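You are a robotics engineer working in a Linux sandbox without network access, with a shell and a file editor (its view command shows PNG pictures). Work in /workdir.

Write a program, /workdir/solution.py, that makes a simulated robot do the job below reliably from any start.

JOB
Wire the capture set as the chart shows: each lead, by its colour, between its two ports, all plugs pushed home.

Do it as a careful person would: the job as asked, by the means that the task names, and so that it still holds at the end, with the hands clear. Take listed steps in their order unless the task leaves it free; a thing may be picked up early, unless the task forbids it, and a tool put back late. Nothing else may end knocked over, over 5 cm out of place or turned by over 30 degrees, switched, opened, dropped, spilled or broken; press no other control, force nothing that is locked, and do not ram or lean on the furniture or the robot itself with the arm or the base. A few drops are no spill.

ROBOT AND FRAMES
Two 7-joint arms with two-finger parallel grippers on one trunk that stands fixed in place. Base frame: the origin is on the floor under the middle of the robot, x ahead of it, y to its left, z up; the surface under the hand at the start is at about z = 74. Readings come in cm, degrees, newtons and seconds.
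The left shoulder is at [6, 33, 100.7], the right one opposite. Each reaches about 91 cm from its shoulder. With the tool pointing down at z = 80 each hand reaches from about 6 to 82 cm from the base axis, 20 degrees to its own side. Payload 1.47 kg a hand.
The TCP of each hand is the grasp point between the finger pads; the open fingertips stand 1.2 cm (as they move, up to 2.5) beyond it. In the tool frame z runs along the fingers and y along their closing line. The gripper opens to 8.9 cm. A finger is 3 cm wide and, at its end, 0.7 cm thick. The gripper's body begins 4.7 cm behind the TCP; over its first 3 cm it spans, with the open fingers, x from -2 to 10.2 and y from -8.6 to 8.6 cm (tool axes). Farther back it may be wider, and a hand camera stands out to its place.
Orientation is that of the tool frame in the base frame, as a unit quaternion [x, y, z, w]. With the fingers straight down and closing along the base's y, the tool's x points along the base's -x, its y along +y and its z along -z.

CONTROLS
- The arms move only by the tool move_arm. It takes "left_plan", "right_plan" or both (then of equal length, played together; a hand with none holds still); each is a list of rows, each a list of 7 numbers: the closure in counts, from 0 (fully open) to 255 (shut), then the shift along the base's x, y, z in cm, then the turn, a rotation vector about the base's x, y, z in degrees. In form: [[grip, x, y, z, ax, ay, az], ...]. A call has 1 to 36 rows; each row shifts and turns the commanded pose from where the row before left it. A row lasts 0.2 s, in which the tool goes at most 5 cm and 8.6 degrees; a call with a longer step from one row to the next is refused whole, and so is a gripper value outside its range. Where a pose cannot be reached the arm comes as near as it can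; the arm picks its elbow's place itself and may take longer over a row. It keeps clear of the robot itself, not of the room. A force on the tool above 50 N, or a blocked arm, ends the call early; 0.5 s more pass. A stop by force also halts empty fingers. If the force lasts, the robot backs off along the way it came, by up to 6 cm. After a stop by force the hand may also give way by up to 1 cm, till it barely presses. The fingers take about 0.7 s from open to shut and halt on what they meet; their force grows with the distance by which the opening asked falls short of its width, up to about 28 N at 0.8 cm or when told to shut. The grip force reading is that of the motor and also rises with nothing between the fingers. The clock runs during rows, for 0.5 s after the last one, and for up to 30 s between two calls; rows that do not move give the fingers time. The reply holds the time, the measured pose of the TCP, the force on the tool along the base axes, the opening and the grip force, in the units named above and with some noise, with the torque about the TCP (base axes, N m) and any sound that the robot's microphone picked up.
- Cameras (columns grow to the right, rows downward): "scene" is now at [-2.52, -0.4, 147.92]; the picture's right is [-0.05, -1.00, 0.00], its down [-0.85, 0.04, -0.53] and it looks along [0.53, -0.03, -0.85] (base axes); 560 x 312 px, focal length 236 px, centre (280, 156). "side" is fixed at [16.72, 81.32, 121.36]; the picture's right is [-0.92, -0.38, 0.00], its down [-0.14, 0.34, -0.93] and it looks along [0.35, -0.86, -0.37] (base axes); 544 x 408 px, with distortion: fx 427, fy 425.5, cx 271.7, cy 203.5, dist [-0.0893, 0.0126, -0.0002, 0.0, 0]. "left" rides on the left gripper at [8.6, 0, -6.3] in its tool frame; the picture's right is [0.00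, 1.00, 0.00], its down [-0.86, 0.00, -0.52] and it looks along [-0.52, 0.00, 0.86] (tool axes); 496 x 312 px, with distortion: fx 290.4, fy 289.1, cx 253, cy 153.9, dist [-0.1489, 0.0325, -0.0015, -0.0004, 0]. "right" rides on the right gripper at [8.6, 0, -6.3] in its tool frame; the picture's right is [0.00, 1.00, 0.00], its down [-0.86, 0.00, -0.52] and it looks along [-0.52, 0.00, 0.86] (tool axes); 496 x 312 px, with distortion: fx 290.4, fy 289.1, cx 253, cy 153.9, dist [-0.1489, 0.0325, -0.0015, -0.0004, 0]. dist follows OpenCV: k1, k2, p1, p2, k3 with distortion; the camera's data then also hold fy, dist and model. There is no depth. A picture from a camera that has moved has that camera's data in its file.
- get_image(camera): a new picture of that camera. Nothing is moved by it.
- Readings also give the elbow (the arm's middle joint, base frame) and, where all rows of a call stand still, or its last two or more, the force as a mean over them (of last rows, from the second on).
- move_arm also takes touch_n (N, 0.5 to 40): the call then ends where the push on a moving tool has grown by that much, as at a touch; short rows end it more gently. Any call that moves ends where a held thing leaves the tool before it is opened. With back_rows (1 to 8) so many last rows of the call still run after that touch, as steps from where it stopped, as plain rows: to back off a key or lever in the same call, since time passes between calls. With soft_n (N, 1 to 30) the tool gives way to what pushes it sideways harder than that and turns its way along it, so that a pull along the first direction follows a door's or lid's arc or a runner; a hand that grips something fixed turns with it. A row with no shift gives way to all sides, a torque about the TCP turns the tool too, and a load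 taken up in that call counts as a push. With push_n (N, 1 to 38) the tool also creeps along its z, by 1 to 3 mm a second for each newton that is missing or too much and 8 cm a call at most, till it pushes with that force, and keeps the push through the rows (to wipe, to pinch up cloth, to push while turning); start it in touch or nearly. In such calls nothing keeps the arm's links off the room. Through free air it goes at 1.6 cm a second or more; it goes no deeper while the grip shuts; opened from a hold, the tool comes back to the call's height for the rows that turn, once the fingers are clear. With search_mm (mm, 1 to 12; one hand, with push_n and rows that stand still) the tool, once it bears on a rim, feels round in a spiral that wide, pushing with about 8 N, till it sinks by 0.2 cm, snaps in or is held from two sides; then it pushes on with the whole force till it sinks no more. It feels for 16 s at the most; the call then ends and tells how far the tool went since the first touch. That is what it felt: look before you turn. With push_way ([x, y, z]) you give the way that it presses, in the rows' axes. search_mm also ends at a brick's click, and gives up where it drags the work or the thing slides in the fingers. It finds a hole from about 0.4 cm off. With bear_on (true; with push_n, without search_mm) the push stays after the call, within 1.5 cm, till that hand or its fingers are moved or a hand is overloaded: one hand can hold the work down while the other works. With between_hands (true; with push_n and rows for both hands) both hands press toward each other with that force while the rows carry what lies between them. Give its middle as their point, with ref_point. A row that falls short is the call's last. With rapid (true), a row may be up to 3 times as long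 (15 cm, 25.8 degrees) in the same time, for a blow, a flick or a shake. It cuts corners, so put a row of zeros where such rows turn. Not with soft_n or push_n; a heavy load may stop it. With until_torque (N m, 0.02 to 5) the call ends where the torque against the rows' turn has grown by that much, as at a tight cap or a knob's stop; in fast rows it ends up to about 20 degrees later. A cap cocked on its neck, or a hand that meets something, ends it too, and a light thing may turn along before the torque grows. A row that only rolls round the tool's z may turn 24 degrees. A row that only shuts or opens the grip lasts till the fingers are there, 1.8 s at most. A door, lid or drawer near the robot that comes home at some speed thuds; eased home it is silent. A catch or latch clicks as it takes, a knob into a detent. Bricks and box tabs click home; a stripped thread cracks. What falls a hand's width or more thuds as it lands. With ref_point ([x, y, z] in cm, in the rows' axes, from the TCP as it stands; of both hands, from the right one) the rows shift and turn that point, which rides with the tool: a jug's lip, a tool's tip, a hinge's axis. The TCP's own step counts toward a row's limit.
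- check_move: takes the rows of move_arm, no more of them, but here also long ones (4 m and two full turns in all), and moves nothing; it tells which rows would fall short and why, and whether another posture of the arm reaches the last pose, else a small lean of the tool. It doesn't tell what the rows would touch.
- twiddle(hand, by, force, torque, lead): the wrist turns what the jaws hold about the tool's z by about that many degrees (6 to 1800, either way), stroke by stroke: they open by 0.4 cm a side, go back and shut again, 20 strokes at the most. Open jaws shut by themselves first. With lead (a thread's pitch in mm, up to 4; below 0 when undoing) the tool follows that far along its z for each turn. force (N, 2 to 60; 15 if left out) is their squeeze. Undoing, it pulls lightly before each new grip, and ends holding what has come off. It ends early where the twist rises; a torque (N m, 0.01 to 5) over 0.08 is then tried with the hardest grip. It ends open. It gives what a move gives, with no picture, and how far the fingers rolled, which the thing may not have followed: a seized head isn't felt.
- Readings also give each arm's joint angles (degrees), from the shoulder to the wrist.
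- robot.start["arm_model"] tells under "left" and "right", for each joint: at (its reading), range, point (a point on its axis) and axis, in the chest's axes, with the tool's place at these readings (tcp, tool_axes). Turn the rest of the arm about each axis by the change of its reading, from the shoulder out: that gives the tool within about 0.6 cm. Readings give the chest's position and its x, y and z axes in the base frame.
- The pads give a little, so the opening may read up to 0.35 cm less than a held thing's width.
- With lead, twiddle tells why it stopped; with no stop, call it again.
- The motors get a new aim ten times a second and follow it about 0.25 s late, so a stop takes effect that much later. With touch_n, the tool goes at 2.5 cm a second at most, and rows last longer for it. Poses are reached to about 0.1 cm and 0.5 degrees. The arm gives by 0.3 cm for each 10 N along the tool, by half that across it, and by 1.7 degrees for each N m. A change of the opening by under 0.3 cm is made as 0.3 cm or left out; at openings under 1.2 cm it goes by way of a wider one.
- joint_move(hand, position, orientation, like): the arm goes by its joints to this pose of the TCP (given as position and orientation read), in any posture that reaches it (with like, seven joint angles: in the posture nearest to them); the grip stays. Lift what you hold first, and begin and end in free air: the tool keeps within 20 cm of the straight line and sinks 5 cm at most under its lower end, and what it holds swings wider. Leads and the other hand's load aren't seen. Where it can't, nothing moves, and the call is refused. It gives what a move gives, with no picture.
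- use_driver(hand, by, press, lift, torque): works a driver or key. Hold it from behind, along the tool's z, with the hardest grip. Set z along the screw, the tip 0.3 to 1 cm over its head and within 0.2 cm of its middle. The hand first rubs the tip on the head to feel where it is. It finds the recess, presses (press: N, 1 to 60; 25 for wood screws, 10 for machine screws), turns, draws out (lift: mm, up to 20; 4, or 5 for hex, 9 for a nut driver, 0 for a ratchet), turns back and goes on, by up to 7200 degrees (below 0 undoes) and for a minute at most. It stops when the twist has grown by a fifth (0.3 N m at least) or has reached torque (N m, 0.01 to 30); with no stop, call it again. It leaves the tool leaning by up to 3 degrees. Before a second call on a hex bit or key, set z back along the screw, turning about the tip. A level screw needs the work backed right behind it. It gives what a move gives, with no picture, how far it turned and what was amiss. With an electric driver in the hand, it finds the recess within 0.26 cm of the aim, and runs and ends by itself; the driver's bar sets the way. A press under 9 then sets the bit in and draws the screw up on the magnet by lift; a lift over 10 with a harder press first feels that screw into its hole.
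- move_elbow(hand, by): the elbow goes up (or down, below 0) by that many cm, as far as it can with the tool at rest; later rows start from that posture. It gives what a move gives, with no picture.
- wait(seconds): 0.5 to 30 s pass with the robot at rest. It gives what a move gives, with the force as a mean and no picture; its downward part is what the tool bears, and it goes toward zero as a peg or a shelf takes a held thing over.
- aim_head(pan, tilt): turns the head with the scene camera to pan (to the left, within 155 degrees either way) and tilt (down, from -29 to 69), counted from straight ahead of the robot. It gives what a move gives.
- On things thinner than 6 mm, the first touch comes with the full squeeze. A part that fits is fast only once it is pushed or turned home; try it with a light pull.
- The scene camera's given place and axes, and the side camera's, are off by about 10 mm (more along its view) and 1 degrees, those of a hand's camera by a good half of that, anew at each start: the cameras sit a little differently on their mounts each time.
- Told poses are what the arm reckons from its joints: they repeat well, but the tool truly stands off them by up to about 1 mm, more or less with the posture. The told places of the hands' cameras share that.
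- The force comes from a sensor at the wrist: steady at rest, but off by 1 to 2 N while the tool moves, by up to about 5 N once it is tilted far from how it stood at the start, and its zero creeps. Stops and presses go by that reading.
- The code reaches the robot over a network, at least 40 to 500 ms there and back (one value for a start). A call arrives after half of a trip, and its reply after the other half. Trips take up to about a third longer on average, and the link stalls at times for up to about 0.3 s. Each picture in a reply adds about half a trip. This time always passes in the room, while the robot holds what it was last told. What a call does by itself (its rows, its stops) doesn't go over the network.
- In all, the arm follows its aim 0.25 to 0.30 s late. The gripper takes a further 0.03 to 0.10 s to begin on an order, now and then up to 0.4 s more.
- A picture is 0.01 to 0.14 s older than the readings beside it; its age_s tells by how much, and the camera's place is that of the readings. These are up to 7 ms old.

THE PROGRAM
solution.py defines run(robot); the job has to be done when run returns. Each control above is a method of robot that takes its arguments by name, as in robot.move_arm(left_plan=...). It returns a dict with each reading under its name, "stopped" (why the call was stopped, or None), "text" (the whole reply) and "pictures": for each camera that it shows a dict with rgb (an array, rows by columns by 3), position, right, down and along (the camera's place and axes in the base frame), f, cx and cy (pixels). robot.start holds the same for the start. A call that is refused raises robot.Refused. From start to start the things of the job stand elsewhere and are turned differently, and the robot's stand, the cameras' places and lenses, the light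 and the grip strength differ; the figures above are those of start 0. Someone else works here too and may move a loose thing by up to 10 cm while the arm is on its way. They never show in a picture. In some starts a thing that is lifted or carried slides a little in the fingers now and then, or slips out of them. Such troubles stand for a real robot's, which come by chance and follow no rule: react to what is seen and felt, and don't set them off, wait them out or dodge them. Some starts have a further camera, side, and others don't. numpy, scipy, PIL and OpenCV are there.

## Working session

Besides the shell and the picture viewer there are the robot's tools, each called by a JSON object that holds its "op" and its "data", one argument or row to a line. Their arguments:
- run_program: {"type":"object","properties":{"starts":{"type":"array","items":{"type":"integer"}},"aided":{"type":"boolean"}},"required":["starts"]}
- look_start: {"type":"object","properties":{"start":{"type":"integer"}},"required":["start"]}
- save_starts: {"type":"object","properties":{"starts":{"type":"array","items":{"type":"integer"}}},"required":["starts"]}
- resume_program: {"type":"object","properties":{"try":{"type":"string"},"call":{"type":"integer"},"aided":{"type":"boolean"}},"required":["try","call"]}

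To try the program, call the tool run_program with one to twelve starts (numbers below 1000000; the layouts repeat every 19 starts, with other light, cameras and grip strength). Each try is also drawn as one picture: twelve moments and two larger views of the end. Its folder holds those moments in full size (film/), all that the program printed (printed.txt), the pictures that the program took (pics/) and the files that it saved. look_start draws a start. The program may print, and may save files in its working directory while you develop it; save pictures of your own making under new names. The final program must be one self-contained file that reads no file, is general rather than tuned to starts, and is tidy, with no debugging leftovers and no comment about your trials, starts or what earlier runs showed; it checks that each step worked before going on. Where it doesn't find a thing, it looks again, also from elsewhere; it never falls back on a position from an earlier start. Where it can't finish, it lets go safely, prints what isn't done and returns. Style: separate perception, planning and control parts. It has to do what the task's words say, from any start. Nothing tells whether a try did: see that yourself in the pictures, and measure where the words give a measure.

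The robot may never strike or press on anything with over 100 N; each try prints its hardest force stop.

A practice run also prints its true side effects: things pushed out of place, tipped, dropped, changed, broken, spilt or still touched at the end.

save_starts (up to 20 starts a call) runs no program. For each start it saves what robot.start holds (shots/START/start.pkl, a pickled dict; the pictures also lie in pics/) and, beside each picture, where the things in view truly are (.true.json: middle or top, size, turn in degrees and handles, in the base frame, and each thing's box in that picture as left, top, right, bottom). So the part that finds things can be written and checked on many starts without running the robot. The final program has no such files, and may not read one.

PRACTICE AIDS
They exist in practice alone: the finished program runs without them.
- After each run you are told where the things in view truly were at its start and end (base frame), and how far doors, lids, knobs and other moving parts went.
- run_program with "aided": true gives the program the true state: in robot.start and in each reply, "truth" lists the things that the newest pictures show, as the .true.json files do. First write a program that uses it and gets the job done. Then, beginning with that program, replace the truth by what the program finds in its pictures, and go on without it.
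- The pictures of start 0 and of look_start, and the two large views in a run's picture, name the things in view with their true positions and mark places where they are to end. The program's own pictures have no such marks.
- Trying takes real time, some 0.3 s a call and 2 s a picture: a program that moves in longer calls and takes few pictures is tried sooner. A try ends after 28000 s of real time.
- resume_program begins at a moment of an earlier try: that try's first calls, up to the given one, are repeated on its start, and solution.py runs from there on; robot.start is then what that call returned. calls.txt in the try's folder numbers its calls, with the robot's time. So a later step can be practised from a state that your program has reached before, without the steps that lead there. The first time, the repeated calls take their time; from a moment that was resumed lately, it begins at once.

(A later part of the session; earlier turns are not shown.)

```bash
cd /workdir && cat src/g_job.py
```

```text
# ======================================================================================
# Control: looking
# ======================================================================================

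HOVER = 8.0


class Scene:
    """What is known of the bench, and the looks that find it out."""

    def __init__(self, robot):
        self.bench = Bench(NOMINAL_TABLE)
        self.hands = Hands(robot, self.bench)
        self.face = None
        self.row = []
        self.ports = {}
        self.leads = {}
        self.crossings = {}

    @property
    def unwired(self):
        return [colour for colour, ports in self.ports.items() if not all(port.filled for port in ports)]

    @property
    def clutter(self):
        return self.bench.clutter(self.leads.values()) & (self.bench.cells[..., 0] > self.face - 30)

    def look_down(self, x, y, height=42.0):
        """Maps the bench from above a point."""
        place = np.array([x, y, self.bench.height + height])
        arm = self.hands.go(camera_pose(place, 0, 3), camera_pose(place, 180, -3))
        self.bench.update(arm.view(past_the_fingers(*arm.pictures_open_and_shut())), place, 0.85 * height)

    def feel_bench(self):
        """Takes the bench's height from a touch at a bare spot."""
        room = self.bench.distance_to(self.bench.bare < 0.5)
        spots = placed(patch((-22, -14), (-12, 12), 1), [self.face, 0, self.bench.height], 0)
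        spot = spots[self.bench.read(room, spots).argmax()]
        arm = self.hands.go(*((spot + UP * (FINGERTIP + 3), tool_rotation(yaw)) for yaw in (0, 180)))
        arm.grip(0)
        if not arm.feel_to((spot + UP * (FINGERTIP - 3), arm.rotation)):
            raise Setback("the bench was not felt")
        self.bench.set_height(arm.position[2] - FINGERTIP)

    def look_ahead(self, back, y, height, pitch):
        arm = self.hands.go((np.array([self.face - back, y, self.bench.height + height]), tool_rotation(0, pitch)))
        arm.grip(FULLY_OPEN)
        return arm

    def learn_wiring(self, middle):
        """Reads the chart and finds the ports that it speaks of, looking about a y."""
        for back, aside in ((13, 2), (10, 0), (14, 8), (12, -5), (18, 2)):
            chart = read_chart(self.look_ahead(back, middle + aside, 31, 58).picture())
            if chart:
                break
        else:
            raise Setback("the chart could not be read")
        for back, stands in ((8, (26, 14, 2, -10, -22)), (9, (-36, -26, -16, -6, 4, 14, 24, 34))):
            views = [self.look_ahead(back, middle + aside, 15, 32).view() for aside in stands]
            face = find_face(views, self.bench.height, self.face + np.arange(-3, 2, 0.25))
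            row = find_ports(views, face, self.bench.height, 2 * len(chart))
            if row and all(row[k].is_round == KINDS[colour].round_port for colour in chart for k in chart[colour]):
                self.face, self.row = face, row
                self.ports = {colour: [row[k] for k in chart[colour]] for colour in chart}
                return
        raise Setback("the ports were not found")

    def get_bearings(self):
        """Finds the bench, the chart and the ports."""
        for arm in self.hands.arms:
            self.hands.park(arm)
        self.look_down(40, 0, 46)
        self.face = self.bench.back_edge()
        leads = filter(None, (find_lead(self.bench, colour) for colour in KINDS))
        middle = np.mean([plug.centre[1] for lead in leads for plug in lead.plugs] or [0])
        self.feel_bench()
        self.learn_wiring(middle)
        self.look_down(self.face - 19, self.row[-1].place[1] - 12)
        self.look_down(self.face - 19, self.row[0].place[1] - 8)

    def survey(self, y):
        """Finds every lead that is not wired yet, looking first above a y, then from elsewhere."""
        middle = np.mean([port.place[1] for port in self.row]) - 5
        first = np.clip(y, middle - 22, middle + 8)
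        for back, y, height in ((19, first, 42), (19, middle - 22, 42), (19, middle + 14, 42), (15, first, 32),
                                (27, first, 40), (24, middle, 36), (14, middle + 14, 32), (14, middle - 10, 32)):
            with contextlib.suppress(Setback):
                self.look_down(self.face - back, y, height)
            found = {colour: find_lead(self.bench, colour) for colour in self.unwired}
            self.leads = {colour: lead for colour, lead in found.items() if lead}
            if len(self.leads) == len(found):
                break
        for colour, lead in self.leads.items():
            for port in self.ports[colour]:
                if min(np.linalg.norm((plug.centre - port.place)[:2]) for plug in lead.plugs) > 4:
                    port.set_filled(False)

    def look_at_crossing(self, first, second):
        """The colours of the upper and the lower of two leads that meet; both ways round if they are woven."""
        points = meeting_points(first, second)
        place = (points.min(0) + points.max(0)) / 2 + UP * 25
        arm = self.hands.go(camera_pose(place, 0, 0), camera_pose(place, 180, 0))
        arm.grip(FULLY_OPEN)
        view = arm.view()
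        return {(upper.colour, lower.colour) for upper, lower in ((first, second), (second, first))
                if lies_under(view, lower, upper)}

    def covers(self):
        """The colours of the upper and the lower lead wherever two loose ones cross."""
        for pair in itertools.combinations(sorted(self.leads), 2):
            first, second = (self.leads[colour] for colour in pair)
            if not len(meeting_points(first, second)):
                self.crossings.pop(pair, None)
            elif pair not in self.crossings:
                with contextlib.suppress(Setback):
                    self.crossings[pair] = self.look_at_crossing(first, second)
                    DEBUG.append(('cross', pair, self.crossings[pair]))
        return set().union(*self.crossings.values())

    def forget(self, lead):
        """Drops what is known of how a lead lies."""
        self.bench.forget(lead)
        self.crossings = {pair: order for pair, order in self.crossings.items() if lead.colour not in pair}


# ======================================================================================
# Control: carrying a lead
# ======================================================================================


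def choose_pinch(scene, lead, site, arms, turn_over):
    """The best way for one of these arms to take a lead to a site: the arm, its pinch, the angle by
    which it swings, and the posture to begin in."""
    clutter, options, best = scene.clutter, [], None
    from_clutter = scene.bench.distance_to(clutter)
    for pinch in find_pinches(scene.bench, lead, clutter):
        alike = any(abs(wrap(pinch.yaw - other.yaw)) < 90 and np.linalg.norm(pinch.point - other.point) < 1.2
                    for other in options)
        if not alike and pinch.cost < 10 and any(within_reach(arm.side, pinch.point + UP * FINGERTIP) for arm in arms):
            options.append(pinch)
    for pinch in options[:24]:
        short = swing_to(site, lead, pinch)
        cost = pinch.cost + overhead_cost(scene.bench, from_clutter, site.point, pinch.yaw + short, pinch.gap)
        if best and cost > best[0]:
            continue
        for arm, turn in itertools.product(arms, (short, short - np.copysign(360, short))):
            peel, over, lay = carry_course(lead, pinch, site, turn)
            down = pinch.pose(0)
            posture, effort = arm.kinematics.course([scene.hands.above(down), down, peel[-1], *over, lay[3], lay[-1]])
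            total = cost + effort / 40 + abs(turn) / 300 + 0.2 * arm.parked
            if effort < 100 and (not best or total < best[0]):
                best = total, arm, pinch, turn, posture
    if not best:
        raise Setback(f"no hand can take the {lead.colour} lead there")
    return best[1:]


def take_cable(arm, pinch):
    """Feels down to the bench on both sides of a cable and shuts the fingers on it."""
    arm.grip(pinch.gap)
    arm.glide(pinch.pose(2.5), step=2)
    arm.feel_to(pinch.pose(-0.5))
    DEBUG.append(('down', arm.position - pinch.pose(0)[0]))
    arm.shift(UP * 0.08)
    arm.grip(0)
    DEBUG.append(('gap', arm.gap))
    if not 0.1 < arm.gap < 0.5:
        raise Setback("the fingers did not get the cable alone")


def carry(scene, lead, site, turn_over):
    """Takes a lead by the middle of its cable and lays it down straight at a site, the same side up
    unless it is to be turned over."""
    arms = [arm for arm in scene.hands.arms if arm.side in hands_for_site(site)]
    arm, pinch, turn, posture = choose_pinch(scene, lead, site, arms, turn_over)
    for _ in range(3):
        scene.hands.bring(arm, pinch.pose(HOVER), posture)
        view, seen_from = arm.view(), pinch
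        scene.bench.update(view, pinch.point, 5.5)
        lead = followed(view, lead, pinch.point)
        if not lead:
            raise Setback("the lead is not where it was seen")
        scene.leads[lead.colour] = lead
        arm, pinch, turn, posture = choose_pinch(scene, lead, site, [arm], turn_over)
        if np.linalg.norm(pinch.point - seen_from.point) < 2.5 and abs(wrap(pinch.yaw - seen_from.yaw)) < 50:
            break
    else:
        raise Setback("there is no steady place to take the cable")
    peel, over, lay = carry_course(lead, pinch, site, turn)
    DEBUG.append(('pinch', arm.side, pinch.point, pinch.yaw, pinch.gap, pinch.off_middle, pinch.cost, turn))
    scene.hands.bring(arm, pinch.pose(HOVER), posture)
    take_cable(arm, pinch)
    scene.forget(lead)
    with arm.holding():
        arm.glide(*peel, step=2, within=4)
        arm.glide(*over, step=2, rest=4, within=4)
    arm.glide(*lay, step=1.5, within=2)
    arm.grip(2.2)
    arm.shift(UP * 3, step=1.5)


# ======================================================================================
# Control: plugging in
# ======================================================================================

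OVERTRAVEL = 0.6


def raised(pose, height, back=0.0):
    return pose[0] + [-back, 0, height], pose[1]


def take_plug(arm, plug, pose):
    """Comes down on a plug and shuts the fingers on it."""
    arm.glide(raised(pose, 2), step=2)
    if arm.feel_to(pose, step=0.5, force=4) and arm.position[2] > pose[0][2] + 0.2:
        raise Setback("the fingers met something beside the plug")
    arm.grip(0)
    DEBUG.append(('gap', arm.gap))
    if abs(arm.gap - plug.kind.width) > 0.22:
        raise Setback("the fingers did not get the plug squarely")


def release_plug(arm, plug, home):
    """Lets go of a plug in its port and goes to where the camera sees it well."""
    arm.grip(plug.kind.width + 0.8)
    arm.glide(raised((arm.position, home[1]), 3, back=0.5), raised(home, HOVER, back=1), step=1.5, rest=1)


def hover_over_port(scene, colour, port):
    arm = scene.hands.go(raised(home_grasp(colour, port), HOVER, back=1))
    arm.grip(KINDS[colour].width + 0.8)
    return arm


def unplug(scene, colour, port):
    """Draws a plug out of its port and puts it down on the bench."""
    plug, home = seated_plug(colour, port), home_grasp(colour, port)
    spot = plug_grasp(free_spot(scene.bench, colour, port))
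    arm = hover_over_port(scene, colour, port)
    out = standing_out(arm.view(), colour, port)
    if out is not None:
        take_plug(arm, plug, raised(home, 0, back=out))
        arm.glide(raised(home, 0, back=3), step=0.5)
        arm.glide(raised(home, 2, back=5), raised(spot, 3), step=2)
        arm.feel_to(spot, step=0.5)
        arm.grip(plug.kind.width + 0.8)
        arm.shift(UP * 3, step=1.5)
    port.set_filled(False)


def see_home(scene, arm, colour, port, pushed):
    """Looks at a port from above and pushes its plug on until it is home; tells whether it had to.
    Right after a push, a plug is home if it has snapped in and is seen close to the port's face."""
    plug, home = seated_plug(colour, port), home_grasp(colour, port)
    for pushes in range(4):
        out = standing_out(arm.view(), colour, port)
        if out is None:
            port.set_filled(False)
            raise Setback(f"the {colour} plug is not in its port")
        if (pushed or pushes) and (port.snapped and out < 0.35 or pushes > 1 and out < 0.2):
            port.leeway = max(out + 0.1, 0.2)
        if out < port.leeway:
            return pushes > 0
        if pushes < 3:
            take_plug(arm, plug, raised(home, 0, back=out))
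            arm.prepare_push()
            arm.push(home[0][0] + OVERTRAVEL)
            port.snapped |= arm.heard_snap
            release_plug(arm, plug, home)
    unplug(scene, colour, port)
    raise Misfit(f"the {colour} plug does not go home")


def insert(arm, kind, home):
    """Pushes the plug that is held before a port into it, feeling round for the hole if it is held up;
    tells whether it snapped in."""
    home_x = home[0][0]
    arm.prepare_push()
    arm.push(home_x + OVERTRAVEL, rim=home_x - kind.tip + 0.1)
    if not arm.heard_snap:
        arm.feel_for_hole()
        arm.push(home_x + OVERTRAVEL)
    return arm.heard_snap


def approach_plug(scene, colour, plug, home):
    """Brings the hand that can take a plug home over it, looking at it from the side on the way;
    returns the arm and the plug as it truly lies."""
    pose = plug_grasp(plug)
    between = [(pose[0] + (home[0] - pose[0]) * share + UP * 6, tool_rotation(wrap(plug.yaw) * (1 - share), PLUG_PITCH))
               for share in (0.33, 0.67)]
    open_space = np.mean([port.place for port in scene.row], axis=0) - [15, 0, 0] - plug.centre
    sideways = heading(plug.yaw + 90) * np.copysign(1, open_space @ heading(plug.yaw + 90))
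    for aside in (13, 9, 0):
        first_look = raised((pose[0] + aside * sideways, pose[1]), HOVER + 2)
        ways = scene.hands.ways([[first_look, pose, *between, home]])
        if ways:
            break
    else:
        raise Setback(f"no hand reaches both the {colour} plug and its port")
    arm, _, posture = ways[0]
    scene.hands.bring(arm, first_look, posture)
    arm.grip(plug.kind.width + PLUG_PLAY)
    from_the_side = arm.view()
    arm.glide(raised(pose, HOVER), rest=1)
    from_above = arm.view()
    fitted, amiss = fit_plug(from_above, colour, plug)
    pitch = find_pitch([from_above, from_the_side], colour, fitted) if aside else 0.0
    DEBUG.append(('stereo', aside, pitch))
    if abs(pitch) > 8:
        fitted, amiss = fit_plug(from_above, colour, replace(fitted, pitch=pitch).resting_on(scene.bench.height))
    DEBUG.append(('fit', arm.side, fitted.centre, fitted.yaw, amiss, fitted.centre - plug.centre))
    if amiss > 0.3:
        raise Setback(f"the {colour} plug is not where it was seen")
    return arm, fitted


def plug_in(scene, lead, plug, port):
    """Takes a loose plug to its port and pushes it home."""
    home = home_grasp(lead.colour, port)
    arm, plug = approach_plug(scene, lead.colour, plug, home)
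    take_plug(arm, plug, plug_grasp(plug))
    scene.forget(lead)
    before = plug.kind.tip + 0.4
    with arm.holding():
        arm.glide(raised(arm.pose, 1, back=0.7), raised(arm.pose, 7, back=1), raised(home, 5, back=before + 2.5), step=2)
        arm.glide(raised(home, 0, back=before + 1), step=1.5)
        arm.feel_to(raised(home, 0, back=before), step=0.5, force=6)
        DEBUG.append(('home', home[0]))
        if not insert(arm, plug.kind, home):
            arm.shift([-3, 0, 0], step=0.5)
            raise Misfit(f"the {lead.colour} plug does not go into its port")
    port.set_filled(True, arm.heard_snap)
    release_plug(arm, plug, home)
    see_home(scene, arm, lead.colour, port, pushed=True)


def inspect(scene):
    """Looks at every port; tells whether all plugs were found home without another push."""
    colours = {port: colour for colour, ports in scene.ports.items() for port in ports}
    return not any([see_home(scene, hover_over_port(scene, colours[port], port), colours[port], port, pushed=False)
                    for port in scene.row])


# ======================================================================================
# Control: the job
# ======================================================================================

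MOST_STEPS = 70
MOST_SETBACKS_IN_A_ROW = 12


class Job:
    """Looks, plans one step, does it, and looks again, until every plug is home."""

    def __init__(self, robot):
        self.scene = Scene(robot)
        self.carries, self.misfits, self.failures = (collections.Counter() for _ in range(3))
        self.deed, self.changed_y = (None, "look"), 0.0
        self.done = False

    def upside_down(self, colour):
        """Whether a lead seems to lie the wrong way up for its keyed ports."""
        return self.misfits[colour] >= 2 and not KINDS[colour].round_port

    def surcharges(self):
        """What makes deeds dearer: that they have failed, or that a lead has been carried often."""
        dearer = collections.Counter({deed: 0.8 * count for deed, count in self.failures.items()})
        dearer.update({(colour, "carry"): 0.8 * (count - 1) for colour, count in self.carries.items()})
        dearer.update({(colour, "wire"): 20 for colour in KINDS if self.upside_down(colour)})
        return dearer

    def wire(self, lead, plug, port):
        self.deed, self.changed_y = (lead.colour, "wire"), lead.middle[1]
        plug_in(self.scene, lead, plug, port)
        del self.misfits[lead.colour]

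    def carry(self, lead, site):
        self.deed, self.changed_y = (lead.colour, "carry"), lead.middle[1]
        carry(self.scene, lead, site, self.upside_down(lead.colour))
        self.changed_y = laid_lead(lead.colour, site).area[:, 1].mean()
        self.carries[lead.colour] += 1
        del self.failures[lead.colour, "wire"], self.misfits[lead.colour]

    def finish(self, colour, filled, empty):
        """Wires the second plug of a lead; where that can't be done, takes the first one out again."""
        lead = self.scene.leads.get(colour)
        if lead and self.failures[colour, "wire"] < 3:
            self.wire(lead, max(lead.plugs, key=lambda plug: np.linalg.norm(plug.centre - filled.place)), empty)
        else:
            self.deed, self.changed_y = (colour, "unplug"), filled.place[1]
            unplug(self.scene, colour, filled)
            del self.misfits[colour]

    def work_on_leads(self):
        """Finishes a lead that is half wired, or else does the first step of the cheapest order."""
        scene = self.scene
        scene.survey(self.changed_y)
        for colour in scene.unwired:
            empty, other = sorted(scene.ports[colour], key=lambda port: port.filled)
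            if other.filled:
                self.finish(colour, other, empty)
                return
        if not scene.leads:
            raise Setback("no loose lead is to be seen")
        clutter = scene.clutter
        lead, site = Order(scene.bench, list(scene.leads.values()), scene.ports, clutter,
                           find_sites(scene.bench, scene.row, clutter), scene.covers(), self.surcharges()).best()[0]
        if site:
            self.carry(lead, site)
        else:
            self.wire(lead, *first_move(lead, scene.ports[lead.colour])[1:])

    def step(self):
        self.deed = None, "look"
        if not self.scene.ports:
            self.scene.get_bearings()
            self.changed_y = np.mean([port.place[1] for port in self.scene.row])
        elif self.scene.unwired:
            self.work_on_leads()
        else:
            self.done = inspect(self.scene)
        del self.failures[self.deed]

    def work(self):
        setbacks = 0
        for _ in range(MOST_STEPS):
            try:
                self.step()
                setbacks = 0
            except Exception as trouble:  # a refused call or a senseless picture is a setback like any other
                print(f"Setback: {trouble}.")
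                setbacks += 1
                self.failures[self.deed] += 1
                self.misfits[self.deed[0]] += isinstance(trouble, Misfit)
                self.scene.crossings.clear()
                self.scene.hands.let_go()
            if self.done or setbacks >= MOST_SETBACKS_IN_A_ROW:
                return

    def leave(self):
        """Takes both hands clear and tells how the job stands."""
        for arm in self.scene.hands.arms:
            with contextlib.suppress(Setback):
                self.scene.hands.park(arm)
        unwired = self.scene.unwired if self.scene.ports else list(KINDS)
        if self.done:
            print("Done: all plugs were seen home in their ports.")
        elif unwired:
            print(f"Not done: these leads are not wired: {', '.join(unwired)}.")
        else:
            print("Not done: not every plug was seen to be home.")


def run(robot):
    job = Job(robot)
    job.work()
    job.leave()
```

```bash
cd /workdir && cat src/b_camera.py src/c_ports.py
```

```text
# ======================================================================================
# Perception: cameras
# ======================================================================================


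class Lens:
    """A camera at a place: maps points to pixels and pixels to rays."""

    def __init__(self, picture, origin, axes):
        self.origin, self.axes = origin, axes
        self.focal = np.array([picture["f"], picture.get("fy", picture["f"])], float)
        self.centre = np.array([picture["cx"], picture["cy"]], float)
        self.distortion = np.array(picture.get("dist", np.zeros(5)), float)

    def project(self, points):
        local = (np.asarray(points, float) - self.origin) @ self.axes.T
        depth = np.maximum(local[..., 2], 1e-3)
        x, y = local[..., 0] / depth, local[..., 1] / depth
        r2 = np.minimum(x * x + y * y, 2.0)
        k1, k2, p1, p2, k3 = self.distortion
        radial = 1 + r2 * (k1 + r2 * (k2 + r2 * k3))
        u = x * radial + 2 * p1 * x * y + p2 * (r2 + 2 * x * x)
        v = y * radial + p1 * (r2 + 2 * y * y) + 2 * p2 * x * y
        return np.stack([u, v], -1) * self.focal + self.centre

    def rays(self, pixels):
        seen = ((np.asarray(pixels, float) - self.centre) / self.focal).reshape(-1, 1, 2)
        ideal = cv2.undistortPoints(seen, np.eye(3), self.distortion).reshape(-1, 2)
        return unit(np.c_[ideal, np.ones(len(ideal))] @ self.axes)


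def told_place(picture):
    return np.array(picture["position"], float), np.array([picture[k] for k in ("right", "down", "along")], float)


def remounted(origin, axes, error):
    """A camera's place after a mount error: a shift and a turn, both in the camera's axes."""
    return origin + error[:3] @ axes, Rotation.from_rotvec(error[3:], degrees=True).as_matrix().T @ axes


def read_pixels(image, pixels):
    return ndimage.map_coordinates(image, [pixels[..., 1], pixels[..., 0]], order=1)


def finger_outline(shut):
    """Points on the fingers' outline as the hand camera sees it, in tool axes, with the edge's
    direction and the direction out of the finger at each."""
    edges = [((1.605, 0.33, 0.0), (1.605, 0.57, 0.0), (0, 0, 1), 4),
             ((1.605, 0.69, -0.2), (1.61, 0.69, -0.85), (0, 1, 0), 6),
             ((0.805, 1.39, -1.31), (0.82, 1.39, -2.91), (0, 1, 0), 8)]
    if shut:
        edges += [((0.8, 0.9, -0.91), (0.8, 1.2, -0.91), (0, 0, 1), 4)]
        tip = np.array([0, -0.087, 2.24])
    else:
        edges += [((1.06, 0, 0.115), (-0.94, 0, 0.1), (0, -1, 0), 8),
                  ((-1.47, 0, -0.43), (-1.46, 0, -2.03), (0, -1, 0), 8)]
        tip = np.array([0.01, FULLY_OPEN / 2 + 0.038, 1.035])
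    points = np.vstack([np.linspace(a, b, n) + tip for a, b, _, n in edges])
    along = np.vstack([np.tile(np.subtract(b, a), (n, 1)) for a, b, _, n in edges])
    outward = np.vstack([np.tile(way, (n, 1)) for _, _, way, n in edges])
    return [np.vstack([part, part * [1, -1, 1]]) for part in (points, along, outward)]


def nearest_edge(image, pixels, normals, reach):
    """Where the image brightens most steeply along each normal."""
    steps = np.arange(-reach, reach + 0.01, 0.25)
    slope = np.gradient(read_pixels(image, pixels[:, None] + steps[:, None] * normals[:, None]), axis=1)
    near_peak = np.abs(steps - steps[slope.argmax(1)][:, None]) < 2.5
    weight = np.clip(slope - slope.max(1, keepdims=True) / 2, 0, None) * near_peak + 1e-9
    return pixels + normals * ((weight * steps).sum(1) / weight.sum(1))[:, None]


def find_mount_error(open_picture, shut_picture):
    """How a hand camera sits off its told place, from the outline of its own fingers; None where
    the outline was not found."""
    pictures, outlines = (open_picture, shut_picture), (finger_outline(shut=False), finger_outline(shut=True))
    images = [cv2.GaussianBlur(p["rgb"].max(2).astype(float), (0, 0), 0.8) for p in pictures]

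    def drawn(guess):
        lens = Lens(open_picture, *remounted(CAMERA_ORIGIN, CAMERA_AXES, guess[:6]))
        for points, along, outward in outlines:
            pixels = lens.project(points)
            normals = unit(lens.project(points + 0.01 * along) - pixels)[:, ::-1] * [1, -1]
            normals *= np.sign(((lens.project(points + 0.01 * outward) - pixels) * normals).sum(1))[:, None]
            yield pixels + guess[6] * normals, normals

    shifts = np.mgrid[-50:51:2, -50:51:2].reshape(2, -1).T[:, None]

    def best_shift(depth):
        contrast = 0
        for image, (pixels, normals) in zip(images, drawn(np.array([0, 0, depth, 0, 0, 0, 0]))):
            outer, inner = (np.log(10 + read_pixels(image, pixels + shifts + k * normals)) for k in (3, -3))
            contrast = contrast + np.clip(outer - inner, 0, 0.5).sum(1)
        sideways = -shifts[contrast.argmax(), 0] * (np.linalg.norm(CAMERA_ORIGIN) - depth) / open_picture["f"]
        return contrast.max(), [*sideways, depth, 0, 0, 0, 0]

    guess = np.array(max(best_shift(depth) for depth in np.arange(-1.5, 1.6, 0.25))[1])
    for reach in (10, 8, 6, 3, 3):
        edges = [(nearest_edge(image, pixels, normals, reach), normals)
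                 for image, (pixels, normals) in zip(images, drawn(guess))]

        def misses(trial):
            offsets = [((pixels - edge) * normals).sum(1) for (pixels, _), (edge, normals) in zip(drawn(trial), edges)]
            return np.concatenate(offsets + [trial * [0.2, 0.2, 0.2, 0.3, 0.3, 0.3, reach / 10]])

        fit = least_squares(misses, guess, loss="cauchy", f_scale=reach / 12)
        guess = fit.x
    return guess[:6] if np.median(np.abs(fit.fun)) < 0.4 else None


def chroma(rgb):
    """Two colour ratios that do not change with brightness."""
    level = np.log(cv2.GaussianBlur(rgb.astype(np.float32), (0, 0), 0.6) + 6)
    return np.dstack([level[..., 0] - level[..., 1], level[..., 1] - level[..., 2]])


def bench_colour(picture, point):
    """The chroma of the bench top around a point on it."""
    pixels = Lens(picture, *told_place(picture)).project(point + patch((-5, 8), (-20, 20), 0.3))
    return np.array([np.median(read_pixels(layer, pixels)) for layer in np.moveaxis(chroma(picture["rgb"]), 2, 0)])


def past_the_fingers(first, second):
    """One picture out of two from the same place, in which the dark fingers hide different parts."""
    brighter = cv2.blur(first["rgb"].max(2), (3, 3)) > cv2.blur(second["rgb"].max(2), (3, 3))
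    return {**first, "rgb": np.where(brighter[..., None], first["rgb"], second["rgb"])}


LEAD_TINTS = {  # lowest and highest hue, faintest and full strength, all counted from the bench top's colour
    "orange": (4, 52, 0.2, 0.5),
    "yellow": (72, 110, 0.24, 0.75),
    "green": (125, 190, 0.22, 0.8),
    "blue": (222, 265, 0.5, 1.05),
}


class View(Lens):
    """A picture, taken from its true place. For each pixel, shares tells how much of it has each
    lead's colour, and bare whether it shows the bench top."""

    def __init__(self, picture, mount_error, bench_chroma):
        super().__init__(picture, *remounted(*told_place(picture), mount_error))
        self.rgb = picture["rgb"]
        self.level = np.log(self.rgb.mean(2, dtype=np.float32) + 10)
        tint = chroma(self.rgb) - bench_chroma
        strength = np.linalg.norm(tint, axis=2)
        hue = np.degrees(np.arctan2(tint[..., 1], tint[..., 0])) % 360
        lit = self.rgb.max(2) > 0.35 * np.percentile(self.rgb.max(2), 70)
        red = ndimage.binary_dilation((tint[..., 0] > 0.68) & ((hue < 18) | (hue > 300)), iterations=3)
        self.bare = (strength < 0.2) * 1.0
        self.shares = {colour: np.minimum(strength / full, 1) * (lit & ~red & (strength > faint) & (hue > low) & (hue < high))
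                       for colour, (low, high, faint, full) in LEAD_TINTS.items()}

    def sample(self, image, points):
        return read_pixels(image, self.project(points))

    def sees(self, points, margin=4):
        pixels = self.project(points)
        return ((pixels > margin) & (pixels < np.array(self.rgb.shape[1::-1]) - 1 - margin)).all(-1)


# ======================================================================================
# Perception: the ports and the chart
# ======================================================================================


@dataclass(eq=False)
class Port:
    """A port. The plug in it, if any, is home while it is seen to stand out by less than leeway."""
    place: np.ndarray
    is_round: bool
    filled: bool = False
    snapped: bool = False
    leeway: float = -np.inf

    def set_filled(self, filled, snapped=False):
        self.filled, self.snapped, self.leeway = filled, snapped, -np.inf


def face_grid(x, ys, zs):
    y, z = np.meshgrid(ys, zs)
    return np.dstack([np.full_like(y, x), y, z])


def find_face(views, table, candidates):
    """The x of the devices' fronts: the upright plane on which neighbouring views agree best."""
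    details = [ndimage.gaussian_filter(v.level, 0.8) - ndimage.gaussian_filter(v.level, 3) for v in views]
    heights = table + np.arange(0.5, 5.5, 0.08)

    def agreement(x):
        total = 0.0
        for (a, first), (b, second) in itertools.pairwise(zip(views, details)):
            grid = face_grid(x, (a.origin[1] + b.origin[1]) / 2 + np.arange(-9, 9, 0.08), heights)
            p, q = (np.diff(view.sample(image, grid), axis=1) for view, image in ((a, first), (b, second)))
            total += (p * q).sum() / np.sqrt((p * p).sum() * (q * q).sum() + 1e-9)
        return total

    rough = max(candidates, key=agreement)
    return float(max(rough + np.arange(-0.2, 0.21, 0.04), key=agreement))


def port_likeness(face, scale, half_width, is_round):
    """For each point of a picture of the fronts: the share of its surroundings that is explained by
    a dark hole with a light rim."""
    z, y = np.mgrid[-0.75:0.751:1 / scale, -half_width - 0.7:half_width + 0.701:1 / scale]
    y -= y.mean()
    outside = np.hypot(y, z) - half_width if is_round else np.maximum(np.abs(y) - half_width, np.abs(z) - 0.27)
    hole, rim = (ndimage.gaussian_filter(m.astype(float), 0.08 * scale) for m in (outside < 0, abs(outside - 0.06) < 0.06))
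    basis = np.linalg.qr(np.stack([p.ravel() for p in (np.ones_like(y), y, z, rim - hole, rim + hole)], 1))[0]
    parts = [cv2.filter2D(face, -1, column.reshape(y.shape)) for column in basis.T]
    spread = cv2.filter2D(face * face, -1, np.ones_like(y)) - sum(part ** 2 for part in parts[:3])
    right_way = parts[3] * np.sign(basis[:, 3] @ (rim - hole).ravel()) > 0
    return right_way * (parts[3] ** 2 + parts[4] ** 2) / (spread + 1e-4 * y.size)


def find_ports(views, face_x, table, count):
    """The row of ports on the devices' fronts, from left to right; None unless that many show."""
    scale = 20
    stands = [view.origin[1] for view in views]
    ys = np.arange(max(stands) + 14, min(stands) - 14, -1 / scale)
    zs = table + np.arange(0.5, 6.0, 1 / scale)
    grid = face_grid(face_x, ys, zs)
    weights = [view.sees(grid) * np.exp(-((ys - view.origin[1]) / 7) ** 2) + 1e-9 for view in views]
    face = sum(w * view.sample(view.level, grid) for w, view in zip(weights, views)) / sum(weights)
    face = ndimage.gaussian_filter(face, 0.05 * scale)

    shapes = [(0.2, True), (0.66, False), (0.76, False)]
    likeness = np.array([port_likeness(face, scale, *shape) for shape in shapes])
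    best = likeness.max(0)
    peaks = np.argwhere((best == ndimage.maximum_filter(best, (scale, 2 * scale))) & (best > 0.3))
    rows = [sorted((tuple(p) for p in peaks if abs(p[0] - row) <= 0.2 * scale), key=lambda p: -best[p])[:count]
            for row in peaks[:, 0]]
    row = max(rows, key=lambda found: sum(best[p] for p in found), default=[])
    if len(row) < count:
        return None
    height = np.mean([zs[p[0]] for p in row])
    return [Port(np.array([face_x, ys[p[1]], height]), shapes[likeness[:, p[0], p[1]].argmax()][1])
            for p in sorted(row, key=lambda p: p[1])]


CHART_HUES = {"blue": (205, 270), "green": (110, 180), "orange": (0, 56), "yellow": (60, 100)}


def bracket_ends(line):
    """The upper ends of the two legs of a bracket, as pixels; None if it is no bracket."""
    v, u = np.nonzero(line)
    upper = v <= v.min() + 0.5 * np.ptp(v)
    columns = np.unique(u[upper])
    if len(columns) < 2 or np.diff(columns).max() < 8:
        return None
    left = u <= columns[np.diff(columns).argmax()]
    tops = [leg & (v <= v[leg].min() + 3) for leg in (upper & left, upper & ~left)]
    return [(u[top].mean(), v[top].mean()) for top in tops]


def read_chart(picture):
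    """For each colour, the numbers of its two ports, counted from the left; None if unreadable.
    The chart draws each lead as a bracket that hangs from its two ports."""
    rgb = np.ascontiguousarray(picture["rgb"] if picture["down"][2] < 0 else picture["rgb"][::-1, ::-1])
    tint = cv2.GaussianBlur(chroma(rgb), (0, 0), 0.8) - chroma(cv2.medianBlur(rgb, 25))
    strength = np.linalg.norm(tint, axis=2) * (cv2.medianBlur(rgb.max(2), 25) > 0.5 * np.median(rgb.max(2)))
    hue = np.degrees(np.arctan2(tint[..., 1], tint[..., 0])) % 360

    ends, region = [], np.ones(hue.shape, bool)
    for colour, (low, high) in CHART_HUES.items():
        own = strength * (region & (hue > low) & (hue < high))
        line = own > 0.5 * np.sort(own, axis=None)[-100]
        labels = ndimage.label(ndimage.binary_dilation(line, iterations=5))[0]
        line &= labels == np.bincount(labels[line], minlength=1).argmax()
        pair = bracket_ends(line) if line.any() else None
        if pair is None:
            return None
        ends += [(*end, colour) for end in pair]
        rows = np.flatnonzero(line.any(1))
        if colour == "blue":
            region[:max(rows[0] - 25, 0)] = region[rows[-1] + 20:] = False
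    ends.sort()
    u, v = np.array([end[:2] for end in ends]).T
    if np.diff(u).min() < 5 or np.abs(np.polyval(np.polyfit(u, v, 1), u) - v).max() > 7:
        return None
    return {colour: [k for k, end in enumerate(ends) if end[2] == colour] for colour in KINDS}
```

```bash
cd /workdir && cat src/d_leads.py
```

```text
# ======================================================================================
# Perception: the bench and the leads on it
# ======================================================================================


@dataclass
class Plug:
    """A plug: the middle of its moulded body, the way its tip points, and by how much that is raised."""
    kind: Kind
    centre: np.ndarray
    yaw: float
    pitch: float = 0.0

    def points(self, own):
        """Points given in the plug's own axes."""
        return self.centre + Rotation.from_euler("yz", [-self.pitch, self.yaw], degrees=True).apply(own)

    @property
    def tail(self):
        return self.centre - heading(self.yaw) * (self.kind.length / 2 + BOOT_LENGTH)

    @property
    def area(self):
        half = self.kind.length / 2
        return placed(patch((-half, half + self.kind.tip), (-self.kind.width / 2, self.kind.width / 2), 0.4),
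                      self.centre, self.yaw)

    def resting_on(self, height):
        """The plug shifted up or down till its body or its tip touches the bench."""
        tip = [self.kind.length / 2 + self.kind.tip, 0, -CABLE_RADIUS]
        lowest = self.points(np.vstack([body_corners(self.kind), tip]))[:, 2].min()
        return replace(self, centre=self.centre + UP * (height - lowest))


@dataclass
class Lead:
    """A lead as it lies: its plugs, and its cable's course from the first of them to the second."""
    colour: str
    plugs: list
    cable: np.ndarray

    @property
    def middle(self):
        return self.cable[len(self.cable) // 2]

    @property
    def area(self):
        return np.vstack([self.cable] + [plug.area for plug in self.plugs])

    @property
    def inward(self):
        """The way from the cable's middle into its bend."""
        middle = len(self.cable) // 2
        return bearing(self.cable[middle - 24:middle + 25].mean(0) - self.middle)

    @property
    def looped(self):
        """For each point of the cable, whether it lies on a closed loop."""
        looped = np.zeros(len(self.cable), bool)
        for first, last in cKDTree(self.cable[:, :2]).query_pairs(0.9):
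            looped[first:last + 1] |= 5 < (last - first) * CABLE_STEP < 22
        return looped


class Bench:
    """A map of the bench from above, kept up from the newest views."""
    STEP = 0.2
    CORNER = np.array([0.0, -70.0])

    def __init__(self, height):
        x, y = np.mgrid[0:80:self.STEP, 0:140:self.STEP] + self.CORNER[:, None, None]
        self.cells = np.dstack([x, y, np.zeros_like(x)])
        self.shares = {colour: np.zeros_like(x) for colour in KINDS}
        self.bare = np.zeros_like(x)
        self.set_height(height)

    def set_height(self, height):
        self.height = height
        self.cells[..., 2] = height + CABLE_LEVEL

    def update(self, view, centre, radius):
        """Takes over what the view shows within a radius."""
        fresh = (np.linalg.norm(self.cells[..., :2] - centre[:2], axis=2) < radius) & view.sees(self.cells)
        self.bare[fresh] = view.sample(view.bare, self.cells[fresh])
        for colour, share in self.shares.items():
            share[fresh] = view.sample(view.shares[colour], self.cells[fresh])

    def read(self, layer, points):
        index = (np.asarray(points)[..., :2] - self.CORNER) / self.STEP
        return ndimage.map_coordinates(layer, [index[..., 0], index[..., 1]], order=1)

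    def coloured(self, colours):
        return np.max([np.zeros_like(self.bare)] + [self.shares[colour] for colour in colours], axis=0)

    def slender(self, colour):
        """The shares of a colour, without things of that colour that are broader than any plug."""
        depth = self.distance_to(ndimage.gaussian_filter(self.shares[colour], 1.5) < 0.3)
        broad = ndimage.binary_propagation(depth > 2.2, mask=depth > 0.6)
        return self.shares[colour] * (self.distance_to(broad) > 1.2)

    def distance_to(self, mask):
        return ndimage.distance_transform_edt(~mask) * self.STEP

    def distance_from(self, points):
        return cKDTree(points[:, :2]).query(self.cells[..., :2], distance_upper_bound=3)[0]

    def forget(self, lead):
        """Wipes a lead off the map, as it no longer lies there."""
        self.shares[lead.colour][:] = 0
        self.bare[self.distance_from(lead.area) < 1.5] = 1

    def clutter(self, leads):
        """Where there is something else than bare bench, thin cables and these leads."""
        taken = self.bare < 0.5
        for lead in leads:
            taken &= self.distance_from(lead.area) > 1.0
        return ndimage.binary_opening(taken, np.ones((6, 6)))

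    def back_edge(self):
        """The x at which the widest strip of bare bench ends."""
        middle = np.abs(self.cells[0, :, 1]) < 12
        strips = ndimage.label(self.bare[:, middle].mean(1) > 0.4)[0]
        return self.cells[strips == 1 + np.bincount(strips)[1:].argmax(), 0, 0].max()


def find_plugs(bench, colour):
    """The plugs of this colour that the map shows, the clearest first."""
    kind = KINDS[colour]
    own = np.minimum(bench.slender(colour) / 0.75, 1)
    perhaps = np.maximum(own, 0.7 * np.minimum(bench.coloured(set(KINDS) - {colour}) / 0.4, 1))
    long, wide = kind.length / 2, kind.width / 2
    body = patch((-long + 0.2, long - 0.2), (-wide + 0.15, wide - 0.15), 0.3)
    boot = patch((-long - BOOT_LENGTH - 0.4, -long - 0.4), (0, 0))
    around = np.vstack([patch((-long - 0.5, long + 0.5), (y, y), 0.4) for y in (-wide - 0.45, wide + 0.45)]
                       + [patch((long + 0.5, long + 0.9), (-wide, wide), 0.4)])

    solid = ndimage.gaussian_filter(own, 0.45 / bench.STEP)
    peaks = (solid == ndimage.maximum_filter(solid, 9)) & (solid > 0.55)
    found = []
    for peak in bench.cells[peaks]:
        centres = (peak + patch((-1, 1), (-1, 1)))[:, None]

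        def likeness(yaw):
            on_body, on_boot, beside = (bench.read(layer, placed(part, centres, yaw)).mean(1)
                                        for layer, part in ((perhaps, body), (perhaps, boot), (own, around)))
            score = 0.7 * on_body + 0.3 * on_boot - beside
            return score.max(), yaw, centres[score >= score.max() - 0.01].mean((0, 1))

        found.append(max(map(likeness, range(-180, 180, 6)), key=lambda match: match[0]))
    plugs = []
    for score, yaw, centre in sorted(found, key=lambda match: -match[0]):
        if score > 0.6 and all(np.linalg.norm((centre - plug.centre)[:2]) > 1.3 for plug in plugs):
            plugs.append(Plug(kind, np.array([*centre[:2], bench.height + kind.height / 2]), yaw))
    return plugs


class Courses:
    """The smooth courses that a cable of one colour may take over the map, as a graph whose nodes
    are a cell and a direction."""
    MOVES = np.array(sorted(((a, b) for a in range(-2, 3) for b in range(-2, 3) if np.gcd(a, b) == 1), key=bearing))

    def __init__(self, bench, colour):
        self.bench = bench
        own = ndimage.gaussian_filter(bench.slender(colour), 0.7)
        hidden = ndimage.maximum_filter(bench.coloured(set(KINDS) - {colour}), 3) > 0.2
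        self.doubt = 1 - np.maximum(0.8 * np.minimum(own / 0.25, 1) + 0.2 * own, 0.5 * hidden)
        near = np.pad((bench.distance_to(own > 0.1) < np.where(hidden, 2.5, 1.0))[2:-2, 2:-2], 2)
        index = np.where(near, np.cumsum(near).reshape(near.shape) - 1, -1)
        cells, count = np.argwhere(near), len(self.MOVES)
        self.points = bench.cells[near]
        self.plain = np.flatnonzero(own[near] > 0.2)
        edges = []
        for k, move in enumerate(self.MOVES):
            reached = index[tuple((cells + move).T)]
            begin = np.flatnonzero(reached >= 0)
            doubt = (self.doubt[near][begin] + self.doubt[near][reached[begin]]) / 2
            cost = np.linalg.norm(move) * bench.STEP * (0.3 + 2 * doubt)
            edges += [(cost + 0.15 * abs(turn), begin * count + (k + turn) % count, reached[begin] * count + k)
                      for turn in (-1, 0, 1)]
        cost, begin, end = map(np.concatenate, zip(*edges))
        self.graph = csr_matrix((cost, (begin, end)), shape=(len(cells) * count,) * 2)

    def from_plug(self, plug):
        """The cheapest courses from a plug's tail to every node: their costs and each node's forerunner."""
        cell = np.linalg.norm((self.points - plug.tail)[:, :2], axis=1).argmin()
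        backward = np.flatnonzero(unit(self.MOVES) @ heading(plug.yaw)[:2] < -0.6)
        costs, forerunners, _ = dijkstra(self.graph, indices=cell * len(self.MOVES) + backward,
                                         return_predecessors=True, min_only=True)
        return costs.reshape(-1, len(self.MOVES)), forerunners

    def between(self, first, second):
        """Courses from one plug to the other, each by way of another point that has the colour."""
        count = len(self.MOVES)
        totals = first[0] + np.roll(second[0], count // 2, axis=1)
        remaining = self.plain[np.argsort(totals[self.plain].min(1))]
        while len(remaining) and np.isfinite(totals[remaining[0]].min()):
            cell, k = remaining[0], totals[remaining[0]].argmin()
            nodes = (self.back_from(first[1], cell * count + k)[::-1]
                     + self.back_from(second[1], cell * count + (k + count // 2) % count)[1:])
            points = self.points[np.array(nodes) // count]
            remaining = remaining[cKDTree(points).query(self.points[remaining])[0] > 0.7]
            yield evenly_spaced(ndimage.gaussian_filter1d(points, 1.5, axis=0, mode="nearest"), CABLE_STEP)

    @staticmethod
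    def back_from(forerunners, node):
        nodes = [node]
        while forerunners[nodes[-1]] >= 0:
            nodes.append(forerunners[nodes[-1]])
        return nodes


def find_lead(bench, colour):
    """The lead of this colour, if the map shows both its plugs and the cable between them."""
    plugs = find_plugs(bench, colour)[:5]
    if len(plugs) < 2:
        return None
    courses = Courses(bench, colour)
    coloured = bench.shares[colour] > 0.2
    best, least = None, np.inf
    for (first, a), (second, b) in itertools.combinations([(plug, courses.from_plug(plug)) for plug in plugs], 2):
        for cable in courses.between(a, b):
            doubt, misfit = bench.read(courses.doubt, cable).mean(), abs(len(cable) * CABLE_STEP - CABLE_LENGTH)
            if doubt > 0.45 or misfit > 7:
                continue
            lead = Lead(colour, [first, second], cable)
            away = cKDTree(lead.area[:, :2]).query(bench.cells[coloured][:, :2])[0]
            left_over = (away > 0.6) & (away < 6)
            fault = 10 * doubt + 0.3 * misfit + bench.shares[colour][coloured][left_over].sum() * bench.STEP ** 2
            if fault < least:
                best, least = lead, fault
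    return best


SIDEWAYS = np.arange(-1.2, 1.21, 0.05)


def crosswise(cable):
    return unit(np.cross(UP, np.gradient(cable, axis=0)))


def across(view, colour, cable):
    """The shares of a colour on a short line across a cable's course, at each of its points."""
    return view.sample(view.shares[colour], cable[:, None] + SIDEWAYS[:, None] * crosswise(cable)[:, None])


def followed(view, lead, centre):
    """The lead with its cable, near a centre, shifted sideways to where a near view shows it; None
    if the view shows it elsewhere."""
    ridge = ndimage.gaussian_filter(across(view, lead.colour, lead.cable), (2, 3), mode="nearest")
    ridge *= np.exp(-SIDEWAYS ** 2 / 3)
    near = np.linalg.norm(lead.cable - centre, axis=1) < 5
    shown = near & (ridge.max(1) > 0.2)
    if shown.sum() < 0.7 * near.sum():
        return None
    shifts = np.interp(np.arange(len(near)), np.flatnonzero(shown), SIDEWAYS[ridge.argmax(1)][shown])
    return Lead(lead.colour, lead.plugs, lead.cable + ndimage.gaussian_filter1d(shifts, 2)[:, None] * crosswise(lead.cable))


def meeting_points(lead, other):
    """The points of a lead at which another one touches or crosses it."""
    return lead.area[cKDTree(other.area[:, :2]).query(lead.area[:, :2])[0] < 0.5]


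def hidden_points(view, lead, other):
    """The points of a lead that a near view shows to lie under another lead."""
    cable = evenly_spaced(lead.cable, 0.1)
    seen = view.sees(cable)
    widths = (across(view, lead.colour, cable)[:, np.abs(SIDEWAYS) < 0.5] > 0.3).sum(1)
    crossed = (across(view, other.colour, cable)[:, np.abs(SIDEWAYS) < 0.2] > 0.3).any(1)
    thin = widths < 0.5 * np.median(widths[seen]) if seen.any() else seen
    tops = np.vstack([placed(patch((-1.2, 1.2), (-0.3, 0.3)), plug.centre + UP * plug.kind.height / 2, plug.yaw)
                      for plug in lead.plugs])
    covered = view.sees(tops) & (view.sample(view.shares[other.colour], tops) > 0.5)
    return np.vstack([cable[seen & crossed & thin], tops[covered]])


def lies_under(view, lead, other):
    """Whether lifting a lead by its middle would lift the other: going out from the middle either
    way, the lead passes under the other before it passes over it."""
    course = cKDTree(np.vstack([lead.plugs[0].centre, lead.cable, lead.plugs[1].centre])[:, :2])
    under, over = (course.query(points[:, :2])[1] - course.n // 2
                   for points in (hidden_points(view, lead, other), hidden_points(view, other, lead)))

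    def first(crossings):
        return crossings[crossings >= 0].min(initial=course.n)

    return any(first(way * under) < first(way * over) for way in (1, -1))


def body_corners(kind):
    """The corners of a plug's moulded body in its own axes."""
    angles = np.radians(np.arange(0, 360, 30))
    bevelled = np.vstack([np.array([(1, 0.65), (0.8, 1)]) * signs for signs in itertools.product((1, -1), repeat=2)])
    section = np.c_[np.cos(angles), np.sin(angles)] if kind.round_port else bevelled
    return np.array([(x, y, z) for x in (-1, 1) for y, z in section]) * [kind.length, kind.width, kind.height] / 2


def fit_plug(view, colour, plug):
    """The plug shifted and turned on its level till its outline fits a near view, and the share of that
    outline which is amiss."""
    body = body_corners(plug.kind)
    boot = body_corners(Kind(BOOT_LENGTH, 0.65, 0.65, 0, True)) - [(plug.kind.length + BOOT_LENGTH) / 2, 0, 0]
    scale = view.focal[0] / np.linalg.norm(plug.centre - view.origin)
    square = (view.project(plug.centre) + np.mgrid[-4 * scale:4 * scale, -4 * scale:4 * scale].reshape(2, -1).T).round()

    def moved(x, y, yaw):
        return replace(plug, centre=plug.centre + [x, y, 0], yaw=plug.yaw + yaw)

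    def outside(change, part, pixels):
        edges = ConvexHull(view.project(moved(*change).points(part))).equations
        return (pixels @ edges[:, :2].T + edges[:, 2]).max(1) / scale

    change = np.zeros(3)
    for blur in (0.25, 0.15, 0.08):
        pixels = square[outside(change, body, square) < 0.6]
        seen = np.clip(4 * read_pixels(view.shares[colour], pixels) - 1.7, 0, 1)

        def misses(trial):
            return 0.5 - 0.5 * np.tanh(np.minimum(outside(trial, body, pixels), outside(trial, boot, pixels)) / blur) - seen

        fit = least_squares(misses, change, x_scale=[1, 1, 30], diff_step=1e-3, max_nfev=30)
        change = fit.x
    return moved(*change), (np.abs(fit.fun) > 0.7).sum() / max((fit.fun + seen > 0.5).sum(), 1)


def find_pitch(views, colour, plug):
    """By how much a plug's tip is raised: its axis lies in the plane that each of two views sees it in."""
    for _ in range(3):
        fits = [fit_plug(view, colour, plug) for view in views]
        if max(amiss for _, amiss in fits) > 0.35:
            return 0.0
        axis = unit(np.cross(*(np.cross(*(fitted.points([(0, 0, 0), (1, 0, 0)]) - view.origin))
                               for view, (fitted, _) in zip(views, fits))))
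        rise = axis[2] * np.sign(axis @ heading(plug.yaw))
        plug = replace(fits[0][0], pitch=float(np.clip(np.degrees(np.arcsin(rise)), -30, 30)))
    return plug.pitch


def seated_plug(colour, port):
    kind = KINDS[colour]
    return Plug(kind, port.place - [kind.length / 2, 0, 0], 0.0)


def standing_out(view, colour, port):
    """How far a near view shows a plug of this colour to stand out of a port; None if none is in it."""
    seated = seated_plug(colour, port)
    fitted, amiss = fit_plug(view, colour, seated)
    out, aside, _ = seated.centre - fitted.centre
    DEBUG.append(('seat', out, aside, fitted.yaw, amiss))
    return out if amiss < 0.35 and abs(aside) < 0.4 and abs(fitted.yaw) < 15 and -0.5 < out < seated.kind.tip else None
```

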